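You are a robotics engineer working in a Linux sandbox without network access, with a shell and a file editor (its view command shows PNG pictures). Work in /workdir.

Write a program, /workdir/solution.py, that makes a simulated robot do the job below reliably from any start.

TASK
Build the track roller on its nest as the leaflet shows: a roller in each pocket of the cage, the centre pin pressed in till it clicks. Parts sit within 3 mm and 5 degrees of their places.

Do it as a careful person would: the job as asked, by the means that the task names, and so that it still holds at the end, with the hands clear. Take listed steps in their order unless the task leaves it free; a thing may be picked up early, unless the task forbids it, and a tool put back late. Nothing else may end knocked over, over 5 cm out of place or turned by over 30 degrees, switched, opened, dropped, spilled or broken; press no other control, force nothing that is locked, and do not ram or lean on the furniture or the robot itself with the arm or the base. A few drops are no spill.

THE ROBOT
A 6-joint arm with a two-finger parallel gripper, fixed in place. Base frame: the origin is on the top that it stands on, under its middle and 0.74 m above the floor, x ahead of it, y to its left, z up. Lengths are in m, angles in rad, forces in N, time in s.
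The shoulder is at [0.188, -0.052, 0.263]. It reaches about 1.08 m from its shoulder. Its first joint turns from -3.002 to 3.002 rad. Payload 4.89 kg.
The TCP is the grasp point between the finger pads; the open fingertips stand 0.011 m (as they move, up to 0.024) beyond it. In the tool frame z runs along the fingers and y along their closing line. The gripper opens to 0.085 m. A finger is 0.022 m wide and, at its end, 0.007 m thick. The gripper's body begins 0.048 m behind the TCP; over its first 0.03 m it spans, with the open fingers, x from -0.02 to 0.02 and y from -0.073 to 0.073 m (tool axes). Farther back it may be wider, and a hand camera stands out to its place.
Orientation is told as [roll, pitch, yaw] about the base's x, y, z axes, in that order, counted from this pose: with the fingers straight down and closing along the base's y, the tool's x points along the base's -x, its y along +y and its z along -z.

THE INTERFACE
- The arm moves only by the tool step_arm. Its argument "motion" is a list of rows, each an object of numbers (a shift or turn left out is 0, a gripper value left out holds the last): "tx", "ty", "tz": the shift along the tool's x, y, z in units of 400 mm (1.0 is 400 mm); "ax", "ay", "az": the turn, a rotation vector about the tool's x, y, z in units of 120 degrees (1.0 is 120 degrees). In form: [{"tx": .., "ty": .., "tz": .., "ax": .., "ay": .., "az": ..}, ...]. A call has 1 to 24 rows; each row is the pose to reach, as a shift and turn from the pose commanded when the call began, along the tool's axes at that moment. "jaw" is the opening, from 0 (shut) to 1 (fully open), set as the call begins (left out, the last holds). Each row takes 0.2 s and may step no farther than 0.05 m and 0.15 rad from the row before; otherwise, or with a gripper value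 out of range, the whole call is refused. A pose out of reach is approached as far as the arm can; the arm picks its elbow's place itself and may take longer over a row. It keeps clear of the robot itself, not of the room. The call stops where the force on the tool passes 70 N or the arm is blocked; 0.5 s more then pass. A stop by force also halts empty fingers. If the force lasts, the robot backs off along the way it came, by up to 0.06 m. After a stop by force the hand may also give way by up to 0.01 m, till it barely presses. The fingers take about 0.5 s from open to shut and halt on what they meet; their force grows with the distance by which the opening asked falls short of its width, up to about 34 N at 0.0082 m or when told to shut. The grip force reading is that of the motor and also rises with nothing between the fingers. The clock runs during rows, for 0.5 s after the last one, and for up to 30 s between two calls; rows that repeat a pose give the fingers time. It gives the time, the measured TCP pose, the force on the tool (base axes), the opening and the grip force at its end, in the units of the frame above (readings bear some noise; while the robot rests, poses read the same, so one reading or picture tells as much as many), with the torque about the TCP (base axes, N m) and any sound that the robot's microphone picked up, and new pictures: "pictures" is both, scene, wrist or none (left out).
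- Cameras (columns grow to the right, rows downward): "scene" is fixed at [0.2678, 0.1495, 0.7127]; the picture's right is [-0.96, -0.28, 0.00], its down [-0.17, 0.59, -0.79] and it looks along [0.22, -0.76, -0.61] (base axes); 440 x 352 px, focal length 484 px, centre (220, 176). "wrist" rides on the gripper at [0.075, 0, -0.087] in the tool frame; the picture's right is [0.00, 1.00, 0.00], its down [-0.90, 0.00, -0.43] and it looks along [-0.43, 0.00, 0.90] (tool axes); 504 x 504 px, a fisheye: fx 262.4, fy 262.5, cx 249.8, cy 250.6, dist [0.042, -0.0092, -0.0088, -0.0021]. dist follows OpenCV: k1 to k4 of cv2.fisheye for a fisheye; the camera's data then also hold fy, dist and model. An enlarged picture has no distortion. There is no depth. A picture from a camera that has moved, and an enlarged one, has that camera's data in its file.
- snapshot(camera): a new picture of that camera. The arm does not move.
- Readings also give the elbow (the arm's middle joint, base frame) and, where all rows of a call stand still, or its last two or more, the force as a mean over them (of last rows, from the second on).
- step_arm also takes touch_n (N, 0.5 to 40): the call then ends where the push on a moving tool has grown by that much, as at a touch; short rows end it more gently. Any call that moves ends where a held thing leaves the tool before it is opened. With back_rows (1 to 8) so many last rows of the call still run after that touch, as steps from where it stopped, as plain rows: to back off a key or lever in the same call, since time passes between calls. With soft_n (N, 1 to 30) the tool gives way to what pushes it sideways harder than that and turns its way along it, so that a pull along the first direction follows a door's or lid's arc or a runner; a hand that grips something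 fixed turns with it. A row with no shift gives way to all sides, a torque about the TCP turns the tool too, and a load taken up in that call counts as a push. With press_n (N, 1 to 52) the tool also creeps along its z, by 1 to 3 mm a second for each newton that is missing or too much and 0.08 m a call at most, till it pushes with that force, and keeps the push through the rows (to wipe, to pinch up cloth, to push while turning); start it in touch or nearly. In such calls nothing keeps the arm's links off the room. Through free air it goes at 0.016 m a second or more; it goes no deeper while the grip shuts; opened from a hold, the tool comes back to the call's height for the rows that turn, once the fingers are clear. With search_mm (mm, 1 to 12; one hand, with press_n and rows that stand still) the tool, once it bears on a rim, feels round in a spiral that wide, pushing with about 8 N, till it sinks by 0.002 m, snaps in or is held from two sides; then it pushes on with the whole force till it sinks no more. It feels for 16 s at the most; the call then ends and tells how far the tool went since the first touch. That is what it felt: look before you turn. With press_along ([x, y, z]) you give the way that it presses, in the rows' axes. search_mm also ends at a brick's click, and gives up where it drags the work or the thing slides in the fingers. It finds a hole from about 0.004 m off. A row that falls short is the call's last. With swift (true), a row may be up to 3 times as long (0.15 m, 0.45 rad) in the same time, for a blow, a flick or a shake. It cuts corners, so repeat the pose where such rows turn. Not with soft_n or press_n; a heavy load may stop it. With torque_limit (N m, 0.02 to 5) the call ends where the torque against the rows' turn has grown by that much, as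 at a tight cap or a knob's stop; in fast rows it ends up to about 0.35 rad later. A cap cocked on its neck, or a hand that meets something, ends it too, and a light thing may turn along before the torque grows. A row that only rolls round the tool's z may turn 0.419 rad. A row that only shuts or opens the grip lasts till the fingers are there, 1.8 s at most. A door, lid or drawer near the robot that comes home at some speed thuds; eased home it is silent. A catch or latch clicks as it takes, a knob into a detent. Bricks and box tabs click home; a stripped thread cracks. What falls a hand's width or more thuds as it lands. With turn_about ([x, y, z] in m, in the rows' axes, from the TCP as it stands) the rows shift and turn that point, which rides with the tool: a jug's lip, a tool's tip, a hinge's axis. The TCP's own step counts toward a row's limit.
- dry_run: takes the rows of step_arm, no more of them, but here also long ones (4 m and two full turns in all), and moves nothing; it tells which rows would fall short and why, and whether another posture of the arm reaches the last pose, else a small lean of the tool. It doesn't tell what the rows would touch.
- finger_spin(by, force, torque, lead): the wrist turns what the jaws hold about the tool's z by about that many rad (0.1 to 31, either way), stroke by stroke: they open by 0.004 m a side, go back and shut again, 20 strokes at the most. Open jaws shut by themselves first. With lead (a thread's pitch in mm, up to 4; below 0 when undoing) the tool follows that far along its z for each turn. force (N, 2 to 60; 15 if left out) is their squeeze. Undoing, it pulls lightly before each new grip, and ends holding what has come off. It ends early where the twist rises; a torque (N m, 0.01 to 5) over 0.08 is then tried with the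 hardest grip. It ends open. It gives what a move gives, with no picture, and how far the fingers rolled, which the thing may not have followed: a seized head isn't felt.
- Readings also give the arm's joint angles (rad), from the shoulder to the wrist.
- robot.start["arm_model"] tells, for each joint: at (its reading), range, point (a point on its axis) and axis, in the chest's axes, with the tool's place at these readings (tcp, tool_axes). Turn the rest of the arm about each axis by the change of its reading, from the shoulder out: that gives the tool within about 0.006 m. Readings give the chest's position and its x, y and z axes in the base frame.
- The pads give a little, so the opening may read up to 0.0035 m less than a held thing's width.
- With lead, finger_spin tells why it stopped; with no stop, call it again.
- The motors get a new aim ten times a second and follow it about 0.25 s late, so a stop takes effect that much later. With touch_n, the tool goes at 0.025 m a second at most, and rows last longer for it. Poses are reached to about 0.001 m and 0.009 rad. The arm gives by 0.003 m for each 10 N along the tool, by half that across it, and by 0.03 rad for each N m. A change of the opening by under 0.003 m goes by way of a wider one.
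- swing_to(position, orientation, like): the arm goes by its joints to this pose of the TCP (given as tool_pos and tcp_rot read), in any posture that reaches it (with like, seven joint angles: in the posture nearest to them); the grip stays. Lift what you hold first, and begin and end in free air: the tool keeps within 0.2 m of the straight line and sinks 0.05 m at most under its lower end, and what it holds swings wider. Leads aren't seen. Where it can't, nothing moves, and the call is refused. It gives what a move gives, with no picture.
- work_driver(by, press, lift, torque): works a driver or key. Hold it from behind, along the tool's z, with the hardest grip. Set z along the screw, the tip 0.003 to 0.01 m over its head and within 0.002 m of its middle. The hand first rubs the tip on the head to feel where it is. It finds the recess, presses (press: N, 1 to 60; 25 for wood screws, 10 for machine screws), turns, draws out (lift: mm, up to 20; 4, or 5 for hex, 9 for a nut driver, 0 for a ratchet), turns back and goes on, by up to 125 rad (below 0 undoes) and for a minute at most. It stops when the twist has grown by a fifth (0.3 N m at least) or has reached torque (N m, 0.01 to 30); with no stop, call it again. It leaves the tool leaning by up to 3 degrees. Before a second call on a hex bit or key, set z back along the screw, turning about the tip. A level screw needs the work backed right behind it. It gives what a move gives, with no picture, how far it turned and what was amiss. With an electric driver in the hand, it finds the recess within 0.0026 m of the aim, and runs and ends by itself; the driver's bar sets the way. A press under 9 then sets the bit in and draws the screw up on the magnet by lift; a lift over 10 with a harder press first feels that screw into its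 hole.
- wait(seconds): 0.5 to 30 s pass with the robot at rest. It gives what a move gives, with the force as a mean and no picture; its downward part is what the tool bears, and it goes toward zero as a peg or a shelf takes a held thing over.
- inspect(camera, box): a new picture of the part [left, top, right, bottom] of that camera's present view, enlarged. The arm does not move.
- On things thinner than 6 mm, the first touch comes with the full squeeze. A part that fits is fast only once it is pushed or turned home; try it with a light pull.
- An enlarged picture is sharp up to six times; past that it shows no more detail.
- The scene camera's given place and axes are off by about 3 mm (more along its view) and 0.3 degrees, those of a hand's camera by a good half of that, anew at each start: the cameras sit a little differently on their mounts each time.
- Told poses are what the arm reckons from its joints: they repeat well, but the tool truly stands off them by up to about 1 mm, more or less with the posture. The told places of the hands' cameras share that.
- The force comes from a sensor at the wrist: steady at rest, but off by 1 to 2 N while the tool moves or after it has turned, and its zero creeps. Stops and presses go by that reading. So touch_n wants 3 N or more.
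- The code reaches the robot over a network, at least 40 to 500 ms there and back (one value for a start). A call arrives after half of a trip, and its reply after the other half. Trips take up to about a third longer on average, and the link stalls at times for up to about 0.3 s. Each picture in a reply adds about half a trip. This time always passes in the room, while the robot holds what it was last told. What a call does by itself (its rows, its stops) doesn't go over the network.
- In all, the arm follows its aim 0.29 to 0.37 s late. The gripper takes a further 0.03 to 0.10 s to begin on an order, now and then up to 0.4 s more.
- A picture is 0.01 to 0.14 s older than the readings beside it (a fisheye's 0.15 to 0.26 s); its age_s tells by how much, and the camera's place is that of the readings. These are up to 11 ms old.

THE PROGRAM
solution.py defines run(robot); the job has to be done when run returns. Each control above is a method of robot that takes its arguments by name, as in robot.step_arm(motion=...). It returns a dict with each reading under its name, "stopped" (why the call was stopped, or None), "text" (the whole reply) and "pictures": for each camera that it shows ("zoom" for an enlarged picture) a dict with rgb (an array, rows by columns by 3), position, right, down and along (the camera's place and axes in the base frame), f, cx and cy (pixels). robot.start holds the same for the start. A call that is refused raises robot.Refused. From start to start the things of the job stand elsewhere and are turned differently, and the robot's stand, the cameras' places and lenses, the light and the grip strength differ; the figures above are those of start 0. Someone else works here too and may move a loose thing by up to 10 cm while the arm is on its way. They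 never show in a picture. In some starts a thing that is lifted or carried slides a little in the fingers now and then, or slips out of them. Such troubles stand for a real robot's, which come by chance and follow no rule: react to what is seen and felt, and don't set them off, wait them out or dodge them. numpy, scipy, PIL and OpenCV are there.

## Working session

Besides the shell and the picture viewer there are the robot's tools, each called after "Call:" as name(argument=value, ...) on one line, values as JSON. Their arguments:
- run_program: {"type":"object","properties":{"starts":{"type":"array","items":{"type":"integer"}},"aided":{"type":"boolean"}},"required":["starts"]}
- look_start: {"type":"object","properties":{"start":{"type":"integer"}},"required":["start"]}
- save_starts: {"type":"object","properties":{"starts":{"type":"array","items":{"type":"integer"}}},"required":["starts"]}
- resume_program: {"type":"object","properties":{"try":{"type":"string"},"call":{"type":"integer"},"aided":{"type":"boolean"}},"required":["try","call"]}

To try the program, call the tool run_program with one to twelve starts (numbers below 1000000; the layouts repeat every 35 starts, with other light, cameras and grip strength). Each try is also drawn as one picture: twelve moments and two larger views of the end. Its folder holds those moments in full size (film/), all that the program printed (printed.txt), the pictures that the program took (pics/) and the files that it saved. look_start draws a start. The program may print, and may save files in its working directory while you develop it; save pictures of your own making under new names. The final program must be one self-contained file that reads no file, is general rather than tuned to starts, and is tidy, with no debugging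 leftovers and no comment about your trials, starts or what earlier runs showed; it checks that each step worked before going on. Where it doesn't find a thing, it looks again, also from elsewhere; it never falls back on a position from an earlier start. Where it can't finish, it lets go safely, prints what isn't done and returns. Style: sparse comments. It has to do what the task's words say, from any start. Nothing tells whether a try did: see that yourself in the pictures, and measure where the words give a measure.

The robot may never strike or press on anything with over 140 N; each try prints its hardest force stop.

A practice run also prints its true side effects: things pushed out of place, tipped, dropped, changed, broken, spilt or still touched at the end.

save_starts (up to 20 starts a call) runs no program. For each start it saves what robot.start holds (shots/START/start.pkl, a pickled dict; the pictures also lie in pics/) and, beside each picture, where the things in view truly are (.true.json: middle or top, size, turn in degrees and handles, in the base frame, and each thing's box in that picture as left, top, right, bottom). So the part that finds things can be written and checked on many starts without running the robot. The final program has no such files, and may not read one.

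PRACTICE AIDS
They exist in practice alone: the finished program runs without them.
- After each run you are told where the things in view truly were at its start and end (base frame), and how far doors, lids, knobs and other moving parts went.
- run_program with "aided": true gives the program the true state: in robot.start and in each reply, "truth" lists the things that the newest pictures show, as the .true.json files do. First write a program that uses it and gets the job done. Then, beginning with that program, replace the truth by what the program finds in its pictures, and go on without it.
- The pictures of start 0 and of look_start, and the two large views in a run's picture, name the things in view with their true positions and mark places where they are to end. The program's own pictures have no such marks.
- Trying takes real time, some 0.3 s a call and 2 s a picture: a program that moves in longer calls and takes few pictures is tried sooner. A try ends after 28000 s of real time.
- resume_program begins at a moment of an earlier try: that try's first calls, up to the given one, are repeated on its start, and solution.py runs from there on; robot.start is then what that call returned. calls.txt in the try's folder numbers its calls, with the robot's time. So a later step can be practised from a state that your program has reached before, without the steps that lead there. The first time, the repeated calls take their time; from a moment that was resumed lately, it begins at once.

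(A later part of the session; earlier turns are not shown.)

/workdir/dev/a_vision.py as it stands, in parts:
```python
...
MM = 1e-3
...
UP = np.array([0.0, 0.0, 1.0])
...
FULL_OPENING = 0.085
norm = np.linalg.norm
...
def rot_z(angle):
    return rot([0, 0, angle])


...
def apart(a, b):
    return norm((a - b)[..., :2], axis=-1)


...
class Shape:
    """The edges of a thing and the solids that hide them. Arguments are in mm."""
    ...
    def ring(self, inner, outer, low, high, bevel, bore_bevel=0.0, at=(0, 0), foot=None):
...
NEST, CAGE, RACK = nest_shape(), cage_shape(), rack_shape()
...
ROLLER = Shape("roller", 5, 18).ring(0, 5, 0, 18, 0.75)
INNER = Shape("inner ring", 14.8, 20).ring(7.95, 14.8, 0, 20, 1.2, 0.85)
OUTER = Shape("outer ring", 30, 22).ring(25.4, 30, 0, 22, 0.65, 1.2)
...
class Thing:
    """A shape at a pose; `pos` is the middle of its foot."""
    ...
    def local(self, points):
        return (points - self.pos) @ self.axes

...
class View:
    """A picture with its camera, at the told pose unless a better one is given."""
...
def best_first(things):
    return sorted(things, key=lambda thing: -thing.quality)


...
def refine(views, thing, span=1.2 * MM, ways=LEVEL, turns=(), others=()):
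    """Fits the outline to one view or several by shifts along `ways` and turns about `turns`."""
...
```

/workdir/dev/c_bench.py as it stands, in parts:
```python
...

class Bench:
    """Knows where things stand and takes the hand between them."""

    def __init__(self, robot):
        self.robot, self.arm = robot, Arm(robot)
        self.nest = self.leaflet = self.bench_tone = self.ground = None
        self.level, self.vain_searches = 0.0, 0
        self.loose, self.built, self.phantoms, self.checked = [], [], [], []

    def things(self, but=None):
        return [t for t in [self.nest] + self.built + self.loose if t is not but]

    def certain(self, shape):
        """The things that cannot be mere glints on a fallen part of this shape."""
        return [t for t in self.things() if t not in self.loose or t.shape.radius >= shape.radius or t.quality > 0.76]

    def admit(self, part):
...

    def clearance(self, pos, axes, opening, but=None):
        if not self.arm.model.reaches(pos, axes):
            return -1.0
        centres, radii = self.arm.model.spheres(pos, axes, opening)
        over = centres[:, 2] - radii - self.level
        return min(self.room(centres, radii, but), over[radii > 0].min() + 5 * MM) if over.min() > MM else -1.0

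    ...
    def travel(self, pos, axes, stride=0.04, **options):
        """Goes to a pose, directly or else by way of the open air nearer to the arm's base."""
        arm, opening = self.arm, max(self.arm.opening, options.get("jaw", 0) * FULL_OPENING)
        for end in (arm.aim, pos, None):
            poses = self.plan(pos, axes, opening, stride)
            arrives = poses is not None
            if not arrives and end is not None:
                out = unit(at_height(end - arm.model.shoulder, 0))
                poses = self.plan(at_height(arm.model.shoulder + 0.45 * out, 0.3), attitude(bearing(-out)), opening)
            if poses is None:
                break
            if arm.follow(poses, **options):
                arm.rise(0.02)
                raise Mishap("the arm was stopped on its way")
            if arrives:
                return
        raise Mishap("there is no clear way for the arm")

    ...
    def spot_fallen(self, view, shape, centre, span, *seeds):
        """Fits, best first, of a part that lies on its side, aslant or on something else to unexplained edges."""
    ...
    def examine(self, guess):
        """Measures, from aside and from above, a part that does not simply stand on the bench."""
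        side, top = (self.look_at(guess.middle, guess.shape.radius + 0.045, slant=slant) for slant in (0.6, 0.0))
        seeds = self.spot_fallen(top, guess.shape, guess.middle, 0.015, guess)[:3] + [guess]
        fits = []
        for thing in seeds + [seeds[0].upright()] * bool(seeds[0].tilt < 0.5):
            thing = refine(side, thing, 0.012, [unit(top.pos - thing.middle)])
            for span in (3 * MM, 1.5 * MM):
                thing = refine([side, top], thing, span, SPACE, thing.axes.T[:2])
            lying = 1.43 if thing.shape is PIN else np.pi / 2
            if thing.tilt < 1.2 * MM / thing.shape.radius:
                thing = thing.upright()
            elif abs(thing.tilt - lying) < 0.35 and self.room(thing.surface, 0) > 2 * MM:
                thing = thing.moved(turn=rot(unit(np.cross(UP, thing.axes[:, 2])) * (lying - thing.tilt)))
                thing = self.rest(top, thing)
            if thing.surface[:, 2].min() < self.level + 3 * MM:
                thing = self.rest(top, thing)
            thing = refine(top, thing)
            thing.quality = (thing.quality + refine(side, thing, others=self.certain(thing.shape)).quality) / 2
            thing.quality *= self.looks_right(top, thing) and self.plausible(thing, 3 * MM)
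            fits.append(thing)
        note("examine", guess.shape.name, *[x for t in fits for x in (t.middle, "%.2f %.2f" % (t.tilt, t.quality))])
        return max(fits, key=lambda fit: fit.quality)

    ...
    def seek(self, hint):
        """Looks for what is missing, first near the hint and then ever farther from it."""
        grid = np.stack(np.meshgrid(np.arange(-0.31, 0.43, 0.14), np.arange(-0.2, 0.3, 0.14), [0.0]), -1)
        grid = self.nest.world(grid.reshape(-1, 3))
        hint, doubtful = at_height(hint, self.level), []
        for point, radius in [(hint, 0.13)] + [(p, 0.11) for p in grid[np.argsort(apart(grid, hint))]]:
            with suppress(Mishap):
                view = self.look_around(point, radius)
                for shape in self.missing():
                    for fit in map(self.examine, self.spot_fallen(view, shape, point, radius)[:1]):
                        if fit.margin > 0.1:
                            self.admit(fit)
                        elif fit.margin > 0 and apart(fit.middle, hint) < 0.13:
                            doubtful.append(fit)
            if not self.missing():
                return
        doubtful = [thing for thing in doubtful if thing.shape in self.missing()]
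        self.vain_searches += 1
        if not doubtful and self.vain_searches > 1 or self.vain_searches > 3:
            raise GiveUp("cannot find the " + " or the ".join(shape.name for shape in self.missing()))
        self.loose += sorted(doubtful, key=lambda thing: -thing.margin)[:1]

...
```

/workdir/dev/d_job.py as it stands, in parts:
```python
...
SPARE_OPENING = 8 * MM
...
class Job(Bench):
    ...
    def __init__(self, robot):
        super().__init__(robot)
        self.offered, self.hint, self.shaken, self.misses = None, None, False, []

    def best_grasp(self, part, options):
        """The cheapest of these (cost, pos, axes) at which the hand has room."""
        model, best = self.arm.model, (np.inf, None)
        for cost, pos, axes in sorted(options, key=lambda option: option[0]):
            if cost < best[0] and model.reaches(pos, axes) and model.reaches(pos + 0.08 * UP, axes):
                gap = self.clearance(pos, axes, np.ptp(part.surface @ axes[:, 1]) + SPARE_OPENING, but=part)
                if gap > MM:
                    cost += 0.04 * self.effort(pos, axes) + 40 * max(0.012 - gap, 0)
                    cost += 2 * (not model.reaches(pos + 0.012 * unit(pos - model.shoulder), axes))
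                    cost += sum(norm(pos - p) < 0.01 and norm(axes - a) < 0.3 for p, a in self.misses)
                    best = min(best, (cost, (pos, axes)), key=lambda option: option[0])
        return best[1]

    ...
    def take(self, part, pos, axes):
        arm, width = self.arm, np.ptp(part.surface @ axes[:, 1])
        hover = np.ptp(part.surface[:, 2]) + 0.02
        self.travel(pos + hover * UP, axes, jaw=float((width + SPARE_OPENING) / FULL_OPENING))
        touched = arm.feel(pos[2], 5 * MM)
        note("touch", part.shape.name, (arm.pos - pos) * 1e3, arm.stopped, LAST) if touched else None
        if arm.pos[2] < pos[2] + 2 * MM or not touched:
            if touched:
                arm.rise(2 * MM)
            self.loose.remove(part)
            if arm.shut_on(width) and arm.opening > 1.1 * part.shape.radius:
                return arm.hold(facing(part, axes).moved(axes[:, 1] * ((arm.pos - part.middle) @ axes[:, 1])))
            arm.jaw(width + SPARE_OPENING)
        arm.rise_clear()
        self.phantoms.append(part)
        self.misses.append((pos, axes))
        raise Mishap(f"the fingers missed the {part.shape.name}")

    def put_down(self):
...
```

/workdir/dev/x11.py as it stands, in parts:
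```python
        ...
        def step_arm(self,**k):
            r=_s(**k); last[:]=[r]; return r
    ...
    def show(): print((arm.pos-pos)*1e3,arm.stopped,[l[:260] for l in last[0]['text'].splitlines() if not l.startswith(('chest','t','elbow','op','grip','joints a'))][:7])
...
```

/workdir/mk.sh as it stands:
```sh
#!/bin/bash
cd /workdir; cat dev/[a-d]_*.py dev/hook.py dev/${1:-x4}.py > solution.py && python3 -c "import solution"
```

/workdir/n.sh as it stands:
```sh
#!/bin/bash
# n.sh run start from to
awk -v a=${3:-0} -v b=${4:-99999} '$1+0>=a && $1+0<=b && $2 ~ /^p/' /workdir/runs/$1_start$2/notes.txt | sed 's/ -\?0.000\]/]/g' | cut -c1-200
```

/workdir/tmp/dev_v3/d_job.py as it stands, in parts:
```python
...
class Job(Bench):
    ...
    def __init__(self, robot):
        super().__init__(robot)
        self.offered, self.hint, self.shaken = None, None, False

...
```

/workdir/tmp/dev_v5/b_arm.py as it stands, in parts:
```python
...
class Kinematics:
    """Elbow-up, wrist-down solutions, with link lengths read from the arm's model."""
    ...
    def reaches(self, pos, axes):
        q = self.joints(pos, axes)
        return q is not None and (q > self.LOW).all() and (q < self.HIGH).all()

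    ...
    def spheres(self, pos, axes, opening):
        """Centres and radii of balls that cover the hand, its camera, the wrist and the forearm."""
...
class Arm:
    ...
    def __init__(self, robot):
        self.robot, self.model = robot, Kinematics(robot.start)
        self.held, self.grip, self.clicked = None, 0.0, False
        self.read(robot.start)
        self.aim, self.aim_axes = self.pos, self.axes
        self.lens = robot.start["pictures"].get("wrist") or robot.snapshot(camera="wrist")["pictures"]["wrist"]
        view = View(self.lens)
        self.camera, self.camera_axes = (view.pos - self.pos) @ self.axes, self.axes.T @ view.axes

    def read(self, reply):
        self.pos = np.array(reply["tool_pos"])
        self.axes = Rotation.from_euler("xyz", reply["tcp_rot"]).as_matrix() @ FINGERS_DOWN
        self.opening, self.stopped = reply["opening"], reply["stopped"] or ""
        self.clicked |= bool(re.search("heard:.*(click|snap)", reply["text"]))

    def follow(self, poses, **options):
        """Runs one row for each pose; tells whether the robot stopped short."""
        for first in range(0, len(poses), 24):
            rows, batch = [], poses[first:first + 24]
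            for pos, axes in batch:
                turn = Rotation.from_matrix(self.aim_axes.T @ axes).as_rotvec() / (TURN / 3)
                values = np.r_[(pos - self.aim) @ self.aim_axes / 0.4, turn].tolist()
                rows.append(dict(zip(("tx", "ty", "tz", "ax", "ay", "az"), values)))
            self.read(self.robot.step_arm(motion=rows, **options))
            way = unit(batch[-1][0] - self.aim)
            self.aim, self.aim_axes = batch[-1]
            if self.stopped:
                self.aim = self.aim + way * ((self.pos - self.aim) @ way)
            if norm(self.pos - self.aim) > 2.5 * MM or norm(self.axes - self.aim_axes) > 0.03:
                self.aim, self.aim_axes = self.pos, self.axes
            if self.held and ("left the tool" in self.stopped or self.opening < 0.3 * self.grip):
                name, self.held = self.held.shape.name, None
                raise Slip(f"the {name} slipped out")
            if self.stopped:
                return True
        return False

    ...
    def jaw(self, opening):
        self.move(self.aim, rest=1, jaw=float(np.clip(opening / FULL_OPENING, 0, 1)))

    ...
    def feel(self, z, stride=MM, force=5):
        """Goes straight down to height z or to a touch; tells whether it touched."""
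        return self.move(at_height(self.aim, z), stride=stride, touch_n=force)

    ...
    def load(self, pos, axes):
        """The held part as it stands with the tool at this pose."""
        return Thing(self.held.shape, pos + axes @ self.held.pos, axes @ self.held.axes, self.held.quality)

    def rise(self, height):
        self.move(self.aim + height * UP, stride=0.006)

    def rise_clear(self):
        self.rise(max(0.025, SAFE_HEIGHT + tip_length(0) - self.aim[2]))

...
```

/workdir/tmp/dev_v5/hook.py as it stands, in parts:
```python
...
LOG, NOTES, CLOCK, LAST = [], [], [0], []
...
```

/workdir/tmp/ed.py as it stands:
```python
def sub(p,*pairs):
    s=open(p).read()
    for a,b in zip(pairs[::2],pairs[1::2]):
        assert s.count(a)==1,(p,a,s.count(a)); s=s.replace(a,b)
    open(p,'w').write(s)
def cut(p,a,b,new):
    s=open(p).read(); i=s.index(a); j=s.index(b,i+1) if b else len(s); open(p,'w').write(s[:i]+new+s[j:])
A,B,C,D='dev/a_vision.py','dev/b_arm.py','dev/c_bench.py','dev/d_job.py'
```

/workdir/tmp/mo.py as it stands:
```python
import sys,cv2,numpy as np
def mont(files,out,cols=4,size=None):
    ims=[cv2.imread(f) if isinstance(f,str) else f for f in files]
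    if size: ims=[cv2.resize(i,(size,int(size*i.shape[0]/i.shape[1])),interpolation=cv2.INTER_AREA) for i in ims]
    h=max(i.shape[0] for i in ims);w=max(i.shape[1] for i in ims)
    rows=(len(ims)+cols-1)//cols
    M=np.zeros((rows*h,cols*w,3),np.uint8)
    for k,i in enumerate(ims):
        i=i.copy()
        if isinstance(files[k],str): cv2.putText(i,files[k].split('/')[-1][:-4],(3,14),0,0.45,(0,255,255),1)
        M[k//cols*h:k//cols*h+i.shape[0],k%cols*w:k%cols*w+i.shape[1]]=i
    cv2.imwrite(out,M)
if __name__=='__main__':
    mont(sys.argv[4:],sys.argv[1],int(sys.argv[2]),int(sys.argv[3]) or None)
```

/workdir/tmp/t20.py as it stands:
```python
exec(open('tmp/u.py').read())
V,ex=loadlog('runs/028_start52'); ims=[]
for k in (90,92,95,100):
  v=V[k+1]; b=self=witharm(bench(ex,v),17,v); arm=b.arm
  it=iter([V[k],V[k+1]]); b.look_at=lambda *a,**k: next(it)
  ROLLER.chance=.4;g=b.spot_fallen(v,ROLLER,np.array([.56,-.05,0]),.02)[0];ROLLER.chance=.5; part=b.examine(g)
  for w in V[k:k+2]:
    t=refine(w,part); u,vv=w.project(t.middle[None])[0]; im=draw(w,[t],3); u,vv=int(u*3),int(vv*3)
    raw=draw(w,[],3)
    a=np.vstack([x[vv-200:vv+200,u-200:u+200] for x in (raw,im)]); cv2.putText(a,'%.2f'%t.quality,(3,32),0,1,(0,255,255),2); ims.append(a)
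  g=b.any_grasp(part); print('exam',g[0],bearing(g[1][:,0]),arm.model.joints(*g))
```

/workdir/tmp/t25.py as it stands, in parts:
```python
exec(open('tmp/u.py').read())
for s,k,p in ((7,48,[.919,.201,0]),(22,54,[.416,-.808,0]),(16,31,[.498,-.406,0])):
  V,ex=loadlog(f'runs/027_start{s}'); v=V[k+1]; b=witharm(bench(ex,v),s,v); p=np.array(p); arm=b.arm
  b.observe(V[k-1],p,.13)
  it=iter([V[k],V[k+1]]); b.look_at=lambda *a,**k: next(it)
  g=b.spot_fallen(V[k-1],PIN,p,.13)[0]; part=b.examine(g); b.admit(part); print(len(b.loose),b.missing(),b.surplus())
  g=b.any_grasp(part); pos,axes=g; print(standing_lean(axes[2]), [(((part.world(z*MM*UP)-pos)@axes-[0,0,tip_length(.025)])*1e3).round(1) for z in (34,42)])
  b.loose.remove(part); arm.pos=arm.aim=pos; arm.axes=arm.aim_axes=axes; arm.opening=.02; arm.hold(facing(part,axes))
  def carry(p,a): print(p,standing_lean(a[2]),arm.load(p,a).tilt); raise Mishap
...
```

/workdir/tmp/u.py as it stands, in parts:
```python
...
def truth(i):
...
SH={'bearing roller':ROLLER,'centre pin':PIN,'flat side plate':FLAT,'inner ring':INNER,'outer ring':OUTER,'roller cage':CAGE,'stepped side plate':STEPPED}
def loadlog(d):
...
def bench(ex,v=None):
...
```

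View /workdir/runs/030_start17/film.png

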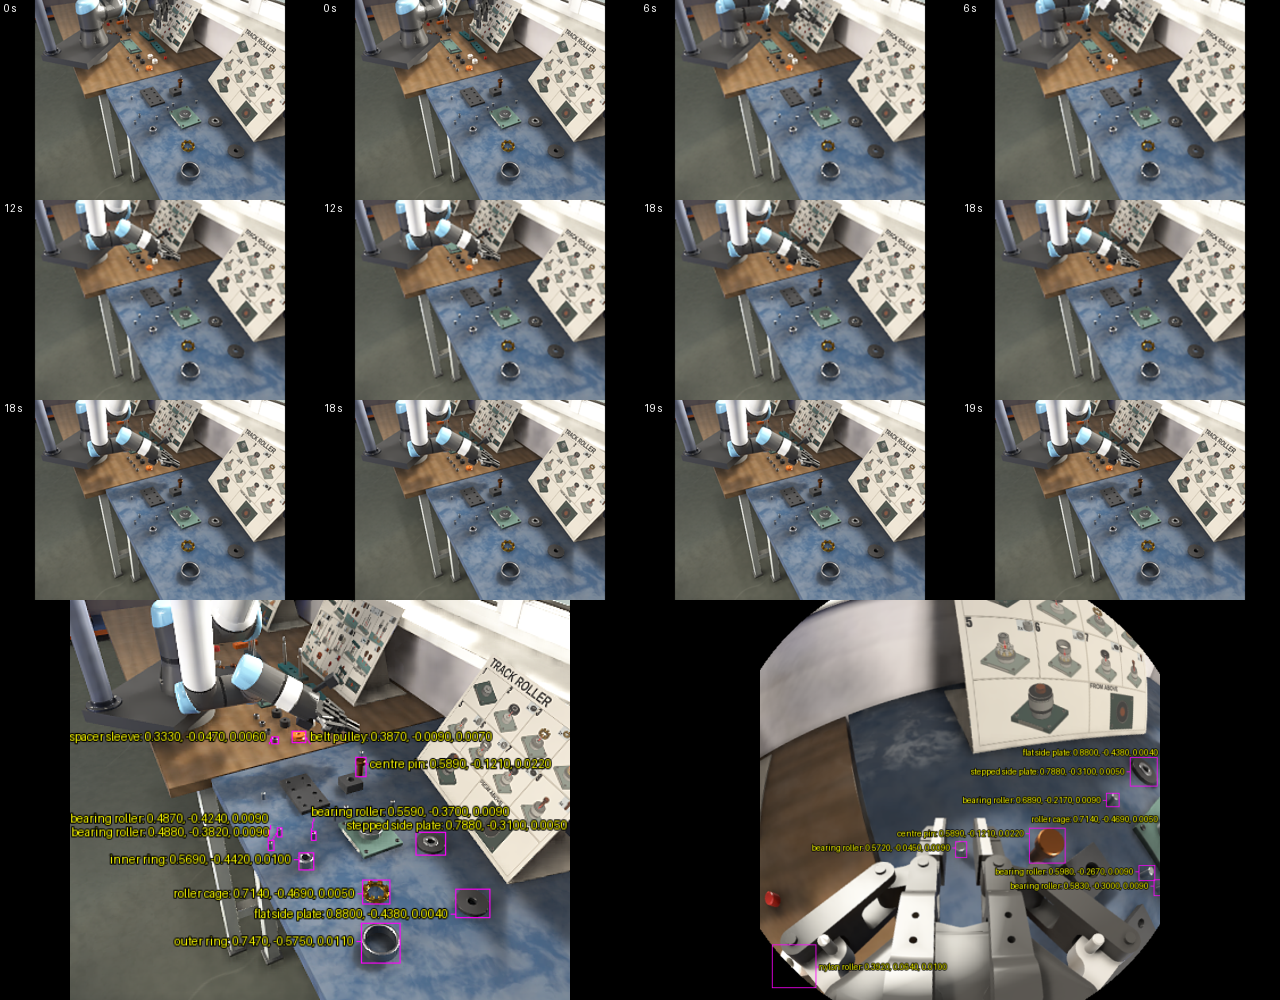

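```bash
cd /workdir && cat > tmp/t24.py <<'E'
exec(open('tmp/u.py').read())
note=lambda *a:None
E=pickle.load(open('tmp/exam.pkl','rb'))
if len(E)<53:
  V,ex=loadlog('runs/028_start52')
  for k in (90,92,95,100):
    v=V[k+1]; b=bench(ex,v); it=iter([V[k],V[k+1]]); b.look_at=lambda *a,**k: next(it)
    ROLLER.chance=.4;g=b.spot_fallen(v,ROLLER,np.array([.56,-.05,0]),.02)[0];ROLLER.chance=.5; t=b.examine(g)
    E.append(('runs/028_start52',k+1,t.pos,t.axes,t.quality,V[k].l,v.l,ex))
  pickle.dump(E,open('tmp/exam.pkl','wb'))
def view(l):
    pic=dict(l['pic']); pic['rgb']=cv2.imdecode(pic['rgb'],1); return View(pic,l['pose'])
G=[Shape("g",5,18).ring(0,r,0,18,.75) for r in (3.6,3.9,4.2)]
for d,k,p,a,q,l0,l,ex in sorted(E,key=lambda e:e[4])[:24]:
    vs=[view(l0),view(l)]
    print(d[5:],k,'%.2f'%q,*['%.2f %.2f |'%tuple(refine(v,Thing(s,p,a),2*MM).quality for v in vs) for s in [ROLLER]+G])
for s in (0,7,17,13,29):
    T=truth(s); L=[t for t in T if t['name']=='leaflet']
    if L:
        l=L[0]; R=rot_z(np.radians([v for k,v in l.items() if 'turn' in k][0])); print(s,[(t['name'][:6],((np.array(t['centre'])-l['centre'])@R)[:2].round(2).tolist()) for t in T if t['name'] not in SH][:7])
E
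python3 tmp/t24.py
```

```text
020_start11 33 0.28 0.24 0.31 | 0.25 0.22 | 0.27 0.24 | 0.26 0.26 |
022_start16 92 0.30 0.26 0.35 | 0.25 0.39 | 0.24 0.40 | 0.28 0.38 |
020_start11 37 0.30 0.29 0.34 | 0.26 0.30 | 0.25 0.30 | 0.27 0.31 |
020_start39 71 0.31 0.37 0.31 | 0.39 0.31 | 0.38 0.29 | 0.37 0.30 |
026_start39 29 0.32 0.20 0.44 | 0.18 0.43 | 0.19 0.43 | 0.19 0.43 |
020_start17 40 0.33 0.32 0.43 | 0.24 0.37 | 0.30 0.35 | 0.26 0.39 |
020_start14 27 0.33 0.39 0.28 | 0.35 0.29 | 0.36 0.32 | 0.37 0.28 |
022_start16 62 0.36 0.35 0.47 | 0.27 0.50 | 0.25 0.48 | 0.27 0.46 |
028_start52 101 0.45 0.43 0.45 | 0.49 0.56 | 0.47 0.51 | 0.49 0.49 |
026_start39 36 0.49 0.47 0.50 | 0.40 0.50 | 0.49 0.52 | 0.49 0.54 |
028_start52 93 0.50 0.48 0.51 | 0.43 0.69 | 0.55 0.54 | 0.46 0.50 |
020_start39 16 0.50 0.48 0.54 | 0.61 0.62 | 0.59 0.62 | 0.51 0.55 |
028_start52 96 0.51 0.49 0.52 | 0.40 0.56 | 0.40 0.42 | 0.44 0.45 |
022_start4 24 0.53 0.55 0.46 | 0.46 0.67 | 0.59 0.67 | 0.57 0.59 |
028_start52 91 0.56 0.54 0.57 | 0.57 0.65 | 0.51 0.58 | 0.59 0.52 |
020_start14 91 0.57 0.62 0.52 | 0.68 0.70 | 0.64 0.69 | 0.68 0.65 |
026_start39 2 0.57 0.60 0.53 | 0.54 0.50 | 0.48 0.68 | 0.45 0.61 |
020_start11 76 0.58 0.60 0.56 | 0.52 0.62 | 0.57 0.58 | 0.50 0.59 |
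022_start4 46 0.61 0.59 0.62 | 0.56 0.74 | 0.47 0.60 | 0.63 0.73 |
026_start39 40 0.61 0.60 0.62 | 0.53 0.72 | 0.57 0.73 | 0.64 0.58 |
020_start12 100 0.61 0.66 0.57 | 0.50 0.63 | 0.55 0.69 | 0.42 0.69 |
020_start11 35 0.61 0.63 0.59 | 0.67 0.46 | 0.57 0.52 | 0.79 0.78 |
022_start7 55 0.63 0.61 0.63 | 0.62 0.66 | 0.49 0.66 | 0.59 0.57 |
022_start4 48 0.64 0.68 0.60 | 0.54 0.69 | 0.48 0.47 | 0.65 0.65 |Traceback (most recent call last):
  File "/workdir/tmp/t24.py", line 20, in <module>
    l=L[0]; R=rot_z(np.radians([v for k,v in l.items() if 'turn' in k][0])); print(s,[(t['name'][:6],((np.array(t['centre'])-l['centre'])@R)[:2].round(2).tolist()) for t in T if t['name'] not in SH][:7])
                               ~~~~~~~~~~~~~~~~~~~~~~~~~~~~~~~~~~~~~~~^^^
IndexError: list index out of range
```

```bash
cd /workdir && cat > tmp/t27.py <<'E'
exec(open('tmp/u.py').read())
seen=set()
for d in sorted(glob.glob('runs/019*')+glob.glob('runs/028*')):
    s=int(d.split('start')[1])%35
    ex=pickle.load(open(d+'/log.pkl','rb'))[1]; n=Thing(NEST,*ex['nest']); m=Kinematics(pickle.load(open(f'shots/{s}/start.pkl','rb')))
    T=truth(s); own=n.local(np.array([t['centre'] for t in T if t['name'] in SH]))
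    o=sorted([(abs(n.local(np.array(t['centre']))[0]),t['name'][:6],n.local(np.array(t['centre'])).round(2).tolist(),t['size'][2]) for t in T if t['name'] not in SH and t['name']!='leaflet'])
    print(s,own[:,0].min().round(2),own[:,0].max().round(2),'base',n.local(m.shoulder)[:2].round(2),[x[1:] for x in o[:1]],[x[1:] for x in o if x[3]>.03][:1])
E
python3 tmp/t27.py
```

```text
0 -0.22 0.3 base [ 0.76 -0.18] [] []
1 -0.28 0.23 base [-0.66 -0.1 ] [('belt p', [-0.42, 0.02, 0.01], 0.014)] []
2 -0.16 0.32 base [-0.66 -0.1 ] [('belt p', [-0.42, 0.03, 0.01], 0.014)] []
3 -0.23 0.29 base [-0.66 -0.2 ] [] []
4 -0.28 0.27 base [0.76 0.02] [] []
5 -0.29 0.2 base [-0.69 -0.09] [] []
6 -0.3 0.28 base [-0.56 -0.2 ] [('nylon ', [-0.47, 0.08, 0.01], 0.02)] []
7 -0.29 0.36 base [-0.64 -0.14] [('spacer', [-0.43, -0.04, 0.01], 0.012)] []
8 -0.27 0.27 base [-0.66 -0.2 ] [('belt p', [-0.42, 0.02, 0.01], 0.014)] []
9 -0.27 0.33 base [-0.66 -0.2 ] [('nylon ', [-0.47, 0.08, 0.01], 0.02)] []
33 -0.28 0.32 base [ 0.61 -0.09] [] []
34 -0.31 0.32 base [-0.69 -0.09] [('belt p', [-0.42, 0.02, 0.01], 0.014)] []
11 -0.23 0.24 base [ 0.71 -0.14] [] []
12 -0.26 0.22 base [-0.71 -0.05] [] []
13 -0.16 0.3 base [-0.66 -0.1 ] [] []
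14 -0.28 0.31 base [-0.71 -0.15] [] []
15 -0.21 0.32 base [-0.66 -0.2 ] [('belt p', [-0.42, 0.02, 0.01], 0.014)] []
16 -0.29 0.37 base [ 0.76 -0.03] [] []
17 -0.26 0.23 base [-0.66 -0.2 ] [('belt p', [-0.42, 0.02, 0.01], 0.014)] []
18 -0.29 0.28 base [-0.71 -0.05] [('belt p', [-0.42, 0.03, 0.01], 0.014)] []
19 -0.29 0.27 base [-0.71 -0.15] [('spacer', [-0.43, -0.04, 0.01], 0.012)] []
```

```bash
cd /workdir && cat > tmp/e.py <<'E'
exec(open('tmp/ed.py').read())
sub(A,'''INNER = Shape("inner ring"''','''GLEAMS = [Shape("bright band on a lying roller", 5, 18).ring(0, radius, 0, 18, 0.75) for radius in (3.6, 4.2)]
INNER = Shape("inner ring"''')
sub(B,'''                self.aim, self.aim_axes = self.pos, self.axes
            if self.held''','''                self.aim, self.aim_axes = self.pos, self.axes
                self.stopped = self.stopped or "".join(re.findall("out of reach", reply["text"]))
            if self.held''','''            self.read(self.robot.step_arm(motion=rows, **options))
''','''            reply = self.robot.step_arm(motion=rows, **options)
            self.read(reply)
''')
sub(C,'''        """The things that cannot be mere glints on a fallen part of this shape."""
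        return [t for t in self.things() if t not in self.loose or t.shape.radius >= shape.radius or t.quality > 0.76]
''','''        """All things but such faint rollers as may be mere glints on a fallen part of this shape."""
        faint = [t for t in self.loose if t.shape is ROLLER and shape is not ROLLER and t.quality < 0.76]
        return [thing for thing in self.things() if thing not in faint]
''',
'self.loose, self.built, self.phantoms, self.checked = [], [], [], []','self.loose, self.built, self.phantoms, self.checked, self.misses = [], [], [], [], []',
'''    def clearance(self, pos, axes, opening, but=None):
        if not self.arm.model.reaches(pos, axes):
            return -1.0
        centres, radii = self.arm.model.spheres(pos, axes, opening)
        over = centres[:, 2] - radii - self.level
''','''    def failures(self, pos, axes):
        """How often the hand has come to grief at about this pose."""
        return sum(apart(pos, p) < 0.01 and norm(axes - a) < 0.3 for p, a in self.misses)

    def clearance(self, pos, axes, opening, but=None):
        """The room that the arm has at a pose. Its wrist keeps high by its own base and over other benches."""
        model = self.arm.model
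        if not model.reaches(pos, axes) or self.failures(pos, axes) > 2:
            return -1.0
        centres, radii = model.spheres(pos, axes, opening)
        beside, by_base = abs(self.nest.local(centres)[:, 0]) > 0.36, apart(centres, model.shoulder) < 0.3
        over = centres[:, 2] - radii - self.level - (radii > 0.05) * np.maximum(0.03 * beside, 0.12 * by_base)
''',
'''                arm.rise(0.02)
''','''                self.misses.append((pos, axes))
                arm.rise(0.02)
''',
'''            thing = refine(top, thing)
            thing.quality = (thing.quality + refine(side, thing, others=self.certain(thing.shape)).quality) / 2
''','''            thing = best_look(top, thing)
            thing.quality = (thing.quality + best_look(side, thing, self.certain(thing.shape)).quality) / 2
''',
'''class Bench:''','''def best_look(view, thing, others=()):
    """Fits a part; a lying roller mirrors the bench, so that only a bright band of it may show."""
    looks = [thing.shape] + GLEAMS * bool(thing.shape is ROLLER and thing.tilt > 1.3)
    fit = best_first(refine(view, Thing(look, thing.pos, thing.axes), 1.6 * MM, others=others) for look in looks)[0]
    fit.shape = thing.shape
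    return fit


class Bench:''')
sub(D,'self.offered, self.hint, self.shaken, self.misses = None, None, False, []','self.offered, self.hint, self.shaken = None, None, False',
'cost += sum(norm(pos - p) < 0.01 and norm(axes - a) < 0.3 for p, a in self.misses)','cost += self.failures(pos, axes)',
'''        self.travel(pos + hover * UP, axes, jaw=float((width + SPARE_OPENING) / FULL_OPENING))
        touched = arm.feel(pos[2], 5 * MM)
        note("touch", part.shape.name, (arm.pos - pos) * 1e3, arm.stopped, LAST) if touched else None
        if arm.pos[2] < pos[2] + 2 * MM or not touched:
''','''        self.travel(pos + hover * UP, axes, jaw=float((width + SPARE_OPENING) / FULL_OPENING))
        touched = arm.feel(pos[2], 5 * MM)
        note("touch", part.shape.name, (arm.pos - pos) * 1e3, LAST[:2], arm.stopped) if touched else None
        if arm.pos[2] < pos[2] + 2 * MM or not touched:
''',
'''            arm.jaw(width + SPARE_OPENING)
        arm.rise_clear()
        self.phantoms.append(part)
''','''            arm.jaw(width + SPARE_OPENING)
        arm.rise_clear()
        self.phantoms.append(part)
''')
E
python3 tmp/e.py; python3 tmp/t25.py | cut -c1-100 | grep -v fallen; python3 tmp/t20.py | grep exam | cut -c1-130; grep -c "out of reach" runs/028*/calls.txt | head -2;  ./n.sh 028 46 560 760 | grep -v "0.0150\|settle" | cut -c1-130
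```

```text
examine centre pin [0.918 0.201 0.011] 1.44 0.60 [0.918 0.201 0.011] 1.44 0.61 [0.918 0.201 0.011] 1
16 [] None
0.0 [array([-12.3,   0. ,  -5.7]), array([-20.2,   0. ,  -6.7])]
[0.8953 0.2175 0.0805] 0.0 1.436164646456398
examine centre pin [ 0.416 -0.808  0.011] 1.41 0.73 [ 0.416 -0.808  0.011] 1.41 0.74 [ 0.416 -0.808 
16 [] None
-0.72 [array([ 1.3, -0. , -5.2]), array([  6.4,  -0. , -11.4])]
[ 0.4082 -0.7972  0.0977] 0.6899711232526192 0.0
examine centre pin [ 0.498 -0.406  0.021] 3.13 0.81 [ 0.498 -0.406  0.021] 3.13 0.81 [ 0.498 -0.406 
16 [] None
0.9600000000000001 [array([-6.9, -0.1,  4.8]), array([-13.4,  -0.2,   9.4])]
[ 0.5002 -0.374   0.0819] -0.6107963267948965 1.5707963267948968
examine roller [ 0.56  -0.05   0.005] 1.57 0.66 [ 0.56  -0.05   0.005] 1.57 0.67 [ 0.56  -0.05   0.005] 1.57 0.68 [ 0.56  -0.05   
exam [ 0.5601 -0.0497  0.0263] -2.816966789762576 [-0.3692  0.5498  2.1652  2.715   1.5708 -0.6938]
examine roller [ 0.56  -0.05   0.005] 1.57 0.60 [ 0.56  -0.05   0.005] 1.57 0.57 [ 0.56  -0.05   0.005] 1.57 0.60 [ 0.56  -0.05   
exam [ 0.5599 -0.0496  0.0263] -2.8161106857556466 [-0.3692  0.5496  2.1658  2.7153  1.5708 -0.6947]
examine roller [ 0.56  -0.05   0.005] 1.57 0.53 [ 0.56  -0.049  0.005] 1.57 0.53 [ 0.56  -0.049  0.005] 1.57 0.54
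exam [ 0.5596 -0.0494  0.0263] 0.2861450418383654 [-0.3691  0.5492  2.1665  2.7158  1.5708  2.4864]
examine roller [ 0.56  -0.05   0.005] 1.57 0.55 [ 0.56  -0.05   0.005] 1.57 0.54 [ 0.56  -0.05   0.005] 1.57 0.52 [ 0.56  -0.05   
exam [ 0.5599 -0.0496  0.0263] 0.2806360337173856 [-0.3691  0.5497  2.1656  2.7152  1.5708  2.4919]
runs/028_start46/calls.txt:0
runs/028_start47/calls.txt:0
566 p62 insert True [-0.351 -0.137 -5.119]
567 p63 grip [0.031 -0.017] 0.0056 0.7954
579 p63 insert True [0.333 0.040 -5.419]
580 p64 grip [0.042 -0.017] 0.0059 0.8010
593 p64 insert True [-0.836 -0.014 -5.319]
594 p64 MISHAP the roller cage does not go in
605 p64 put down True 0.0000 True [-0.245 -0.816 -0.105]
614 p66 confirm roller cage [0.050 -2.315 0.553] 0.1342 0.0056
619 p68 confirm stepped side plate [-0.749 1.601 11.395] 0.2095 0.0000
621 p69 fallen stepped side plate 0.1300 [0.467 -0.602 0.032] 0.1453 0.5198 [0.467 -0.602 0.032] 0.1532 0.5185
632 p71 examine stepped side plate [0.467 -0.602 0.031] 0.15 0.63 [0.467 -0.602 0.031] 0.15 0.63 [0.467 -0.602 0.031] 0.15 0.63 [0
641 p73 examine stepped side plate [0.467 -0.602 0.031] 0.14 0.63 [0.467 -0.602 0.031] 0.14 0.63 [0.467 -0.602 0.031] 0.14 0.63 [0
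641 p73 rearrange stepped side plate [0.467 -0.602 0.031] 0.1401 0.6304 0.0800
666 p73 put down True -0.0601 True [-0.491 -0.718 0.667]
681 p75 took stepped side plate 0.0567 [0.355 -0.278 0.252] 0.7273
689 p76 grip [-0.028 0.044] 0.0116 0.7757
696 p76 insert False [0.008 -0.226 0.350]
704 p78 confirm stepped side plate [0.021 -0.160 0.200] 0.7773 0.0000
716 p80 took roller cage 0.0465 [0.217 -0.268 0.150] 0.7932
722 p81 grip [-0.020 -0.012] 0.0068 0.7990
734 p81 insert False [-0.353 -0.041 0.250]
741 p83 confirm roller cage [0.031 -0.062 0.374] 0.7498 -0.0022
752 p85 took roller 0.0101 [0.271 -0.205 0.178] 0.6946
756 p86 grip [0.070 -0.030] 0.0001 0.6758
```

```bash
cd /workdir && cat > tmp/e.py <<'E'
exec(open('tmp/ed.py').read())
sub(C,'''        self.vain_searches += 1
''','''        self.vain_searches += 1
        self.phantoms.clear()
''')
E
python3 tmp/e.py; ./mk.sh x10
```

```text
(no output)
```

Call:
run_program(starts=[55,56,57,58,59,60,61,62,63,64], aided=true)

```text
start 55: the program ran to its end; ended at 852 s after 517 calls; force stops 0; side effects: none; picture: runs/031_start55/film.png
truly, at the start (base frame, m): stepped side plate middle [0.784, -0.533, 0.005], turned 19.0 degrees; roller cage middle [0.617, -0.495, 0.005], turned 50.0 degrees; inner ring middle [0.613, -0.155, 0.01], turned 78.0 degrees; outer ring middle [0.458, -0.401, 0.011], turned 75.0 degrees; flat side plate middle [0.736, -0.336, 0.004], turned 39.0 degrees; bearing roller middle [0.364, -0.156, 0.009], turned -132.0 degrees; bearing roller middle [0.563, -0.127, 0.009], turned 155.0 degrees; bearing roller middle [0.538, -0.44, 0.009], turned 125.0 degrees; bearing roller middle [0.553, -0.225, 0.009], turned -121.0 degrees; bearing roller middle [0.686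, -0.239, 0.009], turned 161.0 degrees; bearing roller middle [0.513, -0.253, 0.009], turned 78.0 degrees; bearing roller middle [0.661, -0.222, 0.009], turned 179.0 degrees; bearing roller middle [0.339, -0.34, 0.009], turned -109.0 degrees; centre pin middle [0.673, -0.289, 0.022], turned 123.0 degrees; spacer sleeve middle [0.262, -0.047, 0.006], turned -45.0 degrees
truly, at the end (base frame, m): stepped side plate middle [0.595, -0.324, 0.029], turned 109.0 degrees; outer ring middle [0.595, -0.324, 0.043], turned 76.0 degrees; flat side plate middle [0.595, -0.324, 0.059], turned 81.0 degrees; centre pin middle [0.595, -0.324, 0.051], turned 180.0 degrees; leaflet middle [0.815, -0.142, 0.133], turned -46.0 degrees
done True
1077 6 ['193 the fingers missed the roller']

start 56: the program ran to its end; ended at 784 s after 434 calls; force stops 0; side effects: none; picture: runs/031_start56/film.png
truly, at the start (base frame, m): stepped side plate middle [0.659, -0.582, 0.005], turned -142.0 degrees; roller cage middle [0.816, -0.701, 0.005], turned 104.0 degrees; inner ring middle [0.603, -0.473, 0.01], turned -110.0 degrees; outer ring middle [0.797, -0.495, 0.011], turned -32.0 degrees; flat side plate middle [0.653, -0.265, 0.004], turned 41.0 degrees; bearing roller middle [0.66, -0.486, 0.009], turned -39.0 degrees; bearing roller middle [0.568, -0.416, 0.009], turned -101.0 degrees; bearing roller middle [0.811, -0.424, 0.009], turned -99.0 degrees; bearing roller middle [0.775, -0.435, 0.009], turned 91.0 degrees; bearing roller middle [0.503, -0.204, 0.009], turned -79.0 degrees; bearing roller middle [0.496, -0.455, 0.009], turned 86.0 degrees; bearing roller middle [0.779, -0.348, 0.009], turned 65.0 degrees; bearing roller middle [0.716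, -0.33, 0.009], turned 39.0 degrees; centre pin middle [0.59, -0.314, 0.022], turned 134.0 degrees; leaflet middle [0.845, -0.183, 0.133], turned -55.0 degrees; belt pulley middle [0.387, -0.08, 0.007], turned -45.0 degrees
truly, at the end (base frame, m): stepped side plate middle [0.666, -0.394, 0.029], turned -8.0 degrees; outer ring middle [0.667, -0.395, 0.043], turned -63.0 degrees; flat side plate middle [0.666, -0.394, 0.059], turned 43.0 degrees; centre pin middle [0.666, -0.394, 0.051], turned 138.0 degrees; leaflet middle [0.845, -0.183, 0.133], turned -55.0 degrees
done True
989 6 ['71 the centre pin is not where it was']

start 57: the program ran to its end; ended at 847 s after 499 calls; force stops 0; side effects: none; picture: runs/031_start57/film.png
truly, at the start (base frame, m): stepped side plate middle [0.497, -0.506, 0.005], turned 96.0 degrees; roller cage middle [0.33, -0.463, 0.005], turned 23.0 degrees; inner ring middle [0.364, -0.304, 0.01], turned 155.0 degrees; outer ring middle [0.231, -0.493, 0.011], turned 61.0 degrees; flat side plate middle [0.274, -0.617, 0.004], turned 122.0 degrees; bearing roller middle [0.353, -0.68, 0.009], turned -25.0 degrees; bearing roller middle [0.659, -0.622, 0.009], turned -100.0 degrees; bearing roller middle [0.442, -0.386, 0.009], turned -70.0 degrees; bearing roller middle [0.643, -0.656, 0.009], turned 177.0 degrees; bearing roller middle [0.326, -0.541, 0.009], turned -67.0 degrees; bearing roller middle [0.48, -0.587, 0.009], turned -80.0 degrees; bearing roller middle [0.531, -0.806, 0.009], turned -128.0 degrees; bearing roller middle [0.388, -0.495, 0.009], turned -6.0 degrees; centre pin middle [0.536, -0.861, 0.022], turned 169.0 degrees
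truly, at the end (base frame, m): stepped side plate middle [0.395, -0.595, 0.029], turned -129.0 degrees; outer ring middle [0.395, -0.595, 0.043], turned 155.0 degrees; flat side plate middle [0.395, -0.595, 0.059], turned -170.0 degrees; centre pin middle [0.395, -0.595, 0.051], turned 8.0 degrees; leaflet middle [0.174, -0.783, 0.133], turned 133.0 degrees
done True
1034 6 []

start 58: the program ran to its end; ended at 958 s after 502 calls; force stops 0; side effects: none; picture: runs/031_start58/film.png
truly, at the start (base frame, m): stepped side plate middle [0.768, -0.538, 0.005], turned -83.0 degrees; roller cage middle [0.838, -0.47, 0.005], turned -159.0 degrees; inner ring middle [0.675, -0.552, 0.01], turned 58.0 degrees; outer ring middle [0.66, -0.465, 0.011], turned -153.0 degrees; flat side plate middle [0.798, -0.697, 0.004], turned 130.0 degrees; bearing roller middle [0.476, -0.233, 0.009], turned 133.0 degrees; bearing roller middle [0.544, -0.421, 0.009], turned 40.0 degrees; bearing roller middle [0.61, -0.383, 0.009], turned 103.0 degrees; bearing roller middle [0.582, -0.48, 0.009], turned -77.0 degrees; bearing roller middle [0.509, -0.429, 0.009], turned 134.0 degrees; bearing roller middle [0.567, -0.223, 0.009], turned -120.0 degrees; bearing roller middle [0.631, -0.226, 0.009], turned -56.0 degrees; bearing roller middle [0.61, -0.185, 0.009], turned 84.0 degrees; centre pin middle [0.691, -0.31, 0.022], turned -164.0 degrees; spacer sleeve middle [0.404, -0.118, 0.006], turned -45.0 degrees; spacer sleeve middle [0.37, -0.084, 0.006], turned -45.0 degrees
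truly, at the end (base frame, m): stepped side plate middle [0.737, -0.395, 0.029], turned 7.0 degrees; outer ring middle [0.736, -0.395, 0.043], turned -173.0 degrees; flat side plate middle [0.737, -0.395, 0.059], turned 120.0 degrees; centre pin middle [0.737, -0.395, 0.051], turned -174.0 degrees; leaflet middle [0.895, -0.274, 0.133], turned -40.0 degrees
done True
1158 6 ['676 the inner ring slipped out', '836 the flat side plate slipped out']

start 59: the program ran to its end; ended at 870 s after 453 calls; force stops 0; side effects: none; picture: runs/031_start59/film.png
truly, at the start (base frame, m): stepped side plate middle [0.889, 0.028, 0.005], turned 115.0 degrees; roller cage middle [0.714, -0.025, 0.005], turned 90.0 degrees; inner ring middle [0.81, 0.059, 0.01], turned -153.0 degrees; outer ring middle [0.848, 0.13, 0.011], turned -4.0 degrees; flat side plate middle [0.975, 0.093, 0.004], turned -88.0 degrees; bearing roller middle [0.664, -0.026, 0.009], turned 56.0 degrees; bearing roller middle [0.796, -0.051, 0.009], turned -77.0 degrees; bearing roller middle [0.742, 0.224, 0.009], turned 125.0 degrees; bearing roller middle [0.47, -0.041, 0.009], turned 9.0 degrees; bearing roller middle [0.602, 0.146, 0.009], turned -121.0 degrees; bearing roller middle [0.583, 0.231, 0.009], turned 29.0 degrees; bearing roller middle [0.754, 0.051, 0.009], turned 4.0 degrees; bearing roller middle [0.801, 0.264, 0.009], turned -40.0 degrees; centre pin middle [0.696, 0.082, 0.022], turned -11.0 degrees; end cap middle [0.215, 0.297, 0.007], turned 0.0 degrees
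truly, at the end (base frame, m): stepped side plate middle [0.7, 0.142, 0.029], turned -29.0 degrees; outer ring middle [0.699, 0.142, 0.043], turned 41.0 degrees; flat side plate middle [0.7, 0.142, 0.059], turned -121.0 degrees; centre pin middle [0.7, 0.142, 0.051], turned -98.0 degrees; leaflet middle [0.751, 0.404, 0.133], turned -4.0 degrees
done True
1035 6 []

start 60: the program ran to its end; ended at 986 s after 512 calls; force stops 0; side effects: none; picture: runs/031_start60/film.png
truly, at the start (base frame, m): stepped side plate middle [0.544, -0.508, 0.005], turned -66.0 degrees; roller cage middle [0.623, -0.574, 0.005], turned -145.0 degrees; inner ring middle [0.704, -0.342, 0.01], turned -138.0 degrees; outer ring middle [0.665, -0.645, 0.011], turned -143.0 degrees; flat side plate middle [0.8, -0.481, 0.004], turned -125.0 degrees; bearing roller middle [0.706, -0.395, 0.009], turned 75.0 degrees; bearing roller middle [0.37, -0.384, 0.009], turned 124.0 degrees; bearing roller middle [0.625, -0.356, 0.009], turned 79.0 degrees; bearing roller middle [0.491, -0.282, 0.009], turned 76.0 degrees; bearing roller middle [0.583, -0.437, 0.009], turned -38.0 degrees; bearing roller middle [0.526, -0.614, 0.009], turned -55.0 degrees; bearing roller middle [0.444, -0.254, 0.009], turned 112.0 degrees; bearing roller middle [0.449, -0.488, 0.009], turned 157.0 degrees; centre pin middle [0.435, -0.43, 0.022], turned 74.0 degrees; nylon roller middle [0.392, -0.078, 0.01], turned -45.0 degrees; belt pulley middle [0.387, -0.151, 0.007], turned -45.0 degrees
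truly, at the end (base frame, m): stepped side plate middle [0.666, -0.465, 0.029], turned -71.0 degrees; outer ring middle [0.666, -0.465, 0.043], turned -95.0 degrees; flat side plate middle [0.666, -0.465, 0.059], turned -80.0 degrees; centre pin middle [0.666, -0.465, 0.051], turned 122.0 degrees; leaflet middle [0.855, -0.303, 0.133], turned -45.0 degrees
done True
1271 6 ['254 the fingers missed the roller', '604 the roller is not where it was', '683 the roller is not where it was']

start 61: the program ran to its end; ended at 1299 s after 608 calls; force stops 0; side effects: none; picture: runs/031_start61/film.png
truly, at the start (base frame, m): stepped side plate middle [0.693, -0.632, 0.005], turned 39.0 degrees; roller cage middle [0.416, -0.553, 0.005], turned -143.0 degrees; inner ring middle [0.666, -0.357, 0.01], turned -39.0 degrees; outer ring middle [0.775, -0.731, 0.011], turned -48.0 degrees; flat side plate middle [0.888, -0.534, 0.004], turned -114.0 degrees; bearing roller middle [0.633, -0.305, 0.009], turned 146.0 degrees; bearing roller middle [0.469, -0.284, 0.009], turned -6.0 degrees; bearing roller middle [0.45, -0.51, 0.009], turned 53.0 degrees; bearing roller middle [0.74, -0.691, 0.009], turned -15.0 degrees; bearing roller middle [0.333, -0.508, 0.009], turned 57.0 degrees; bearing roller middle [0.556, -0.369, 0.009], turned 11.0 degrees; bearing roller middle [0.494, -0.528, 0.009], turned -91.0 degrees; bearing roller middle [0.649, -0.411, 0.009], turned 154.0 degrees; centre pin middle [0.314, -0.367, 0.022], turned -133.0 degrees; spacer sleeve middle [0.262, -0.189, 0.006], turned -45.0 degrees; spacer sleeve middle [0.228, -0.155, 0.006], turned -45.0 degrees
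truly, at the end (base frame, m): stepped side plate middle [0.596, -0.465, 0.029], turned 173.0 degrees; outer ring middle [0.596, -0.466, 0.043], turned 21.0 degrees; flat side plate middle [0.596, -0.466, 0.059], turned -69.0 degrees; centre pin middle [0.596, -0.466, 0.051], turned -71.0 degrees; leaflet middle [0.75, -0.24, 0.133], turned -45.0 degrees
done True
1503 5 ['218 the roller cage slipped out', '281 the roller slid in the fingers', '500 the roller is not where it was', '725 the roller slipped out', '772 the fingers missed the roller', '789 the fingers missed the roller']

start 62: the program ran to its end; ended at 938 s after 549 calls; force stops 0; side effects: none; picture: runs/031_start62/film.png
truly, at the start (base frame, m): stepped side plate middle [0.727, -0.621, 0.005], turned -130.0 degrees; roller cage middle [0.661, -0.507, 0.005], turned 146.0 degrees; inner ring middle [0.643, -0.595, 0.01], turned -84.0 degrees; outer ring middle [0.901, -0.507, 0.011], turned -158.0 degrees; flat side plate middle [0.654, -0.3, 0.004], turned 13.0 degrees; bearing roller middle [0.558, -0.176, 0.009], turned -80.0 degrees; bearing roller middle [0.507, -0.413, 0.009], turned -144.0 degrees; bearing roller middle [0.431, -0.42, 0.009], turned 97.0 degrees; bearing roller middle [0.342, -0.342, 0.009], turned 1.0 degrees; bearing roller middle [0.319, -0.255, 0.009], turned -156.0 degrees; bearing roller middle [0.524, -0.298, 0.009], turned 79.0 degrees; bearing roller middle [0.323, -0.419, 0.009], turned -51.0 degrees; centre pin middle [0.622, -0.222, 0.022], turned -45.0 degrees
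truly, at the end (base frame, m): stepped side plate middle [0.595, -0.394, 0.029], turned 5.0 degrees; outer ring middle [0.595, -0.395, 0.043], turned 135.0 degrees; flat side plate middle [0.595, -0.394, 0.059], turned -8.0 degrees; centre pin middle [0.595, -0.394, 0.051], turned -28.0 degrees; leaflet middle [0.758, -0.145, 0.133], turned -39.0 degrees
done True
1197 6 ['272 the roller slipped out', '604 the roller slipped out', '890 the centre pin slipped out']

start 63: the program ran to its end; ended at 694 s after 415 calls; force stops 0; side effects: none; picture: runs/031_start63/film.png
truly, at the start (base frame, m): stepped side plate middle [0.858, 0.058, 0.005], turned 105.0 degrees; roller cage middle [0.919, 0.172, 0.005], turned 74.0 degrees; inner ring middle [0.576, -0.058, 0.01], turned -51.0 degrees; outer ring middle [0.976, 0.049, 0.011], turned 176.0 degrees; flat side plate middle [0.755, 0.027, 0.004], turned -164.0 degrees; bearing roller middle [0.61, 0.008, 0.009], turned 145.0 degrees; bearing roller middle [0.697, 0.196, 0.009], turned -53.0 degrees; bearing roller middle [0.703, -0.067, 0.009], turned 102.0 degrees; bearing roller middle [0.774, 0.202, 0.009], turned 37.0 degrees; bearing roller middle [0.424, 0.106, 0.009], turned 100.0 degrees; bearing roller middle [0.566, 0.145, 0.009], turned 145.0 degrees; bearing roller middle [0.405, 0.056, 0.009], turned -38.0 degrees; bearing roller middle [0.622, 0.203, 0.009], turned 169.0 degrees; centre pin middle [0.784, -0.042, 0.022], turned 141.0 degrees; leaflet middle [0.614, 0.409, 0.133], turned -9.0 degrees; spacer sleeve middle [0.269, 0.102, 0.006], turned 0.0 degrees
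truly, at the end (base frame, m): stepped side plate middle [0.7, 0.142, 0.029], turned 126.0 degrees; outer ring middle [0.699, 0.142, 0.043], turned -95.0 degrees; flat side plate middle [0.7, 0.142, 0.059], turned 126.0 degrees; centre pin middle [0.7, 0.142, 0.051], turned 122.0 degrees; leaflet middle [0.614, 0.409, 0.133], turned -9.0 degrees
done True
864 6 []

start 64: the program ran to its end; ended at 841 s after 489 calls; force stops 0; side effects: none; picture: runs/031_start64/film.png
truly, at the start (base frame, m): stepped side plate middle [0.497, -0.429, 0.005], turned -130.0 degrees; roller cage middle [0.51, -0.315, 0.005], turned -4.0 degrees; inner ring middle [0.384, -0.547, 0.01], turned -77.0 degrees; outer ring middle [0.284, -0.362, 0.011], turned 53.0 degrees; flat side plate middle [0.387, -0.27, 0.004], turned -110.0 degrees; bearing roller middle [0.537, -0.482, 0.009], turned 90.0 degrees; bearing roller middle [0.379, -0.403, 0.009], turned -106.0 degrees; bearing roller middle [0.681, -0.519, 0.009], turned 36.0 degrees; bearing roller middle [0.565, -0.507, 0.009], turned -2.0 degrees; bearing roller middle [0.739, -0.679, 0.009], turned 84.0 degrees; bearing roller middle [0.625, -0.465, 0.009], turned 138.0 degrees; bearing roller middle [0.809, -0.568, 0.009], turned 141.0 degrees; bearing roller middle [0.409, -0.427, 0.009], turned -11.0 degrees; centre pin middle [0.437, -0.389, 0.022], turned -139.0 degrees; leaflet middle [0.221, -0.641, 0.133], turned 122.0 degrees
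truly, at the end (base frame, m): stepped side plate middle [0.466, -0.524, 0.029], turned -111.0 degrees; outer ring middle [0.466, -0.525, 0.043], turned -172.0 degrees; flat side plate middle [0.466, -0.525, 0.059], turned -65.0 degrees; centre pin middle [0.466, -0.525, 0.051], turned -98.0 degrees; leaflet middle [0.221, -0.641, 0.133], turned 122.0 degrees
done True
1047 5 ['188 the centre pin is not where it was', '194 the roller is not where it was', '402 the roller slipped out', '544 the roller slipped out', '681 the outer ring slid in the fingers']
```

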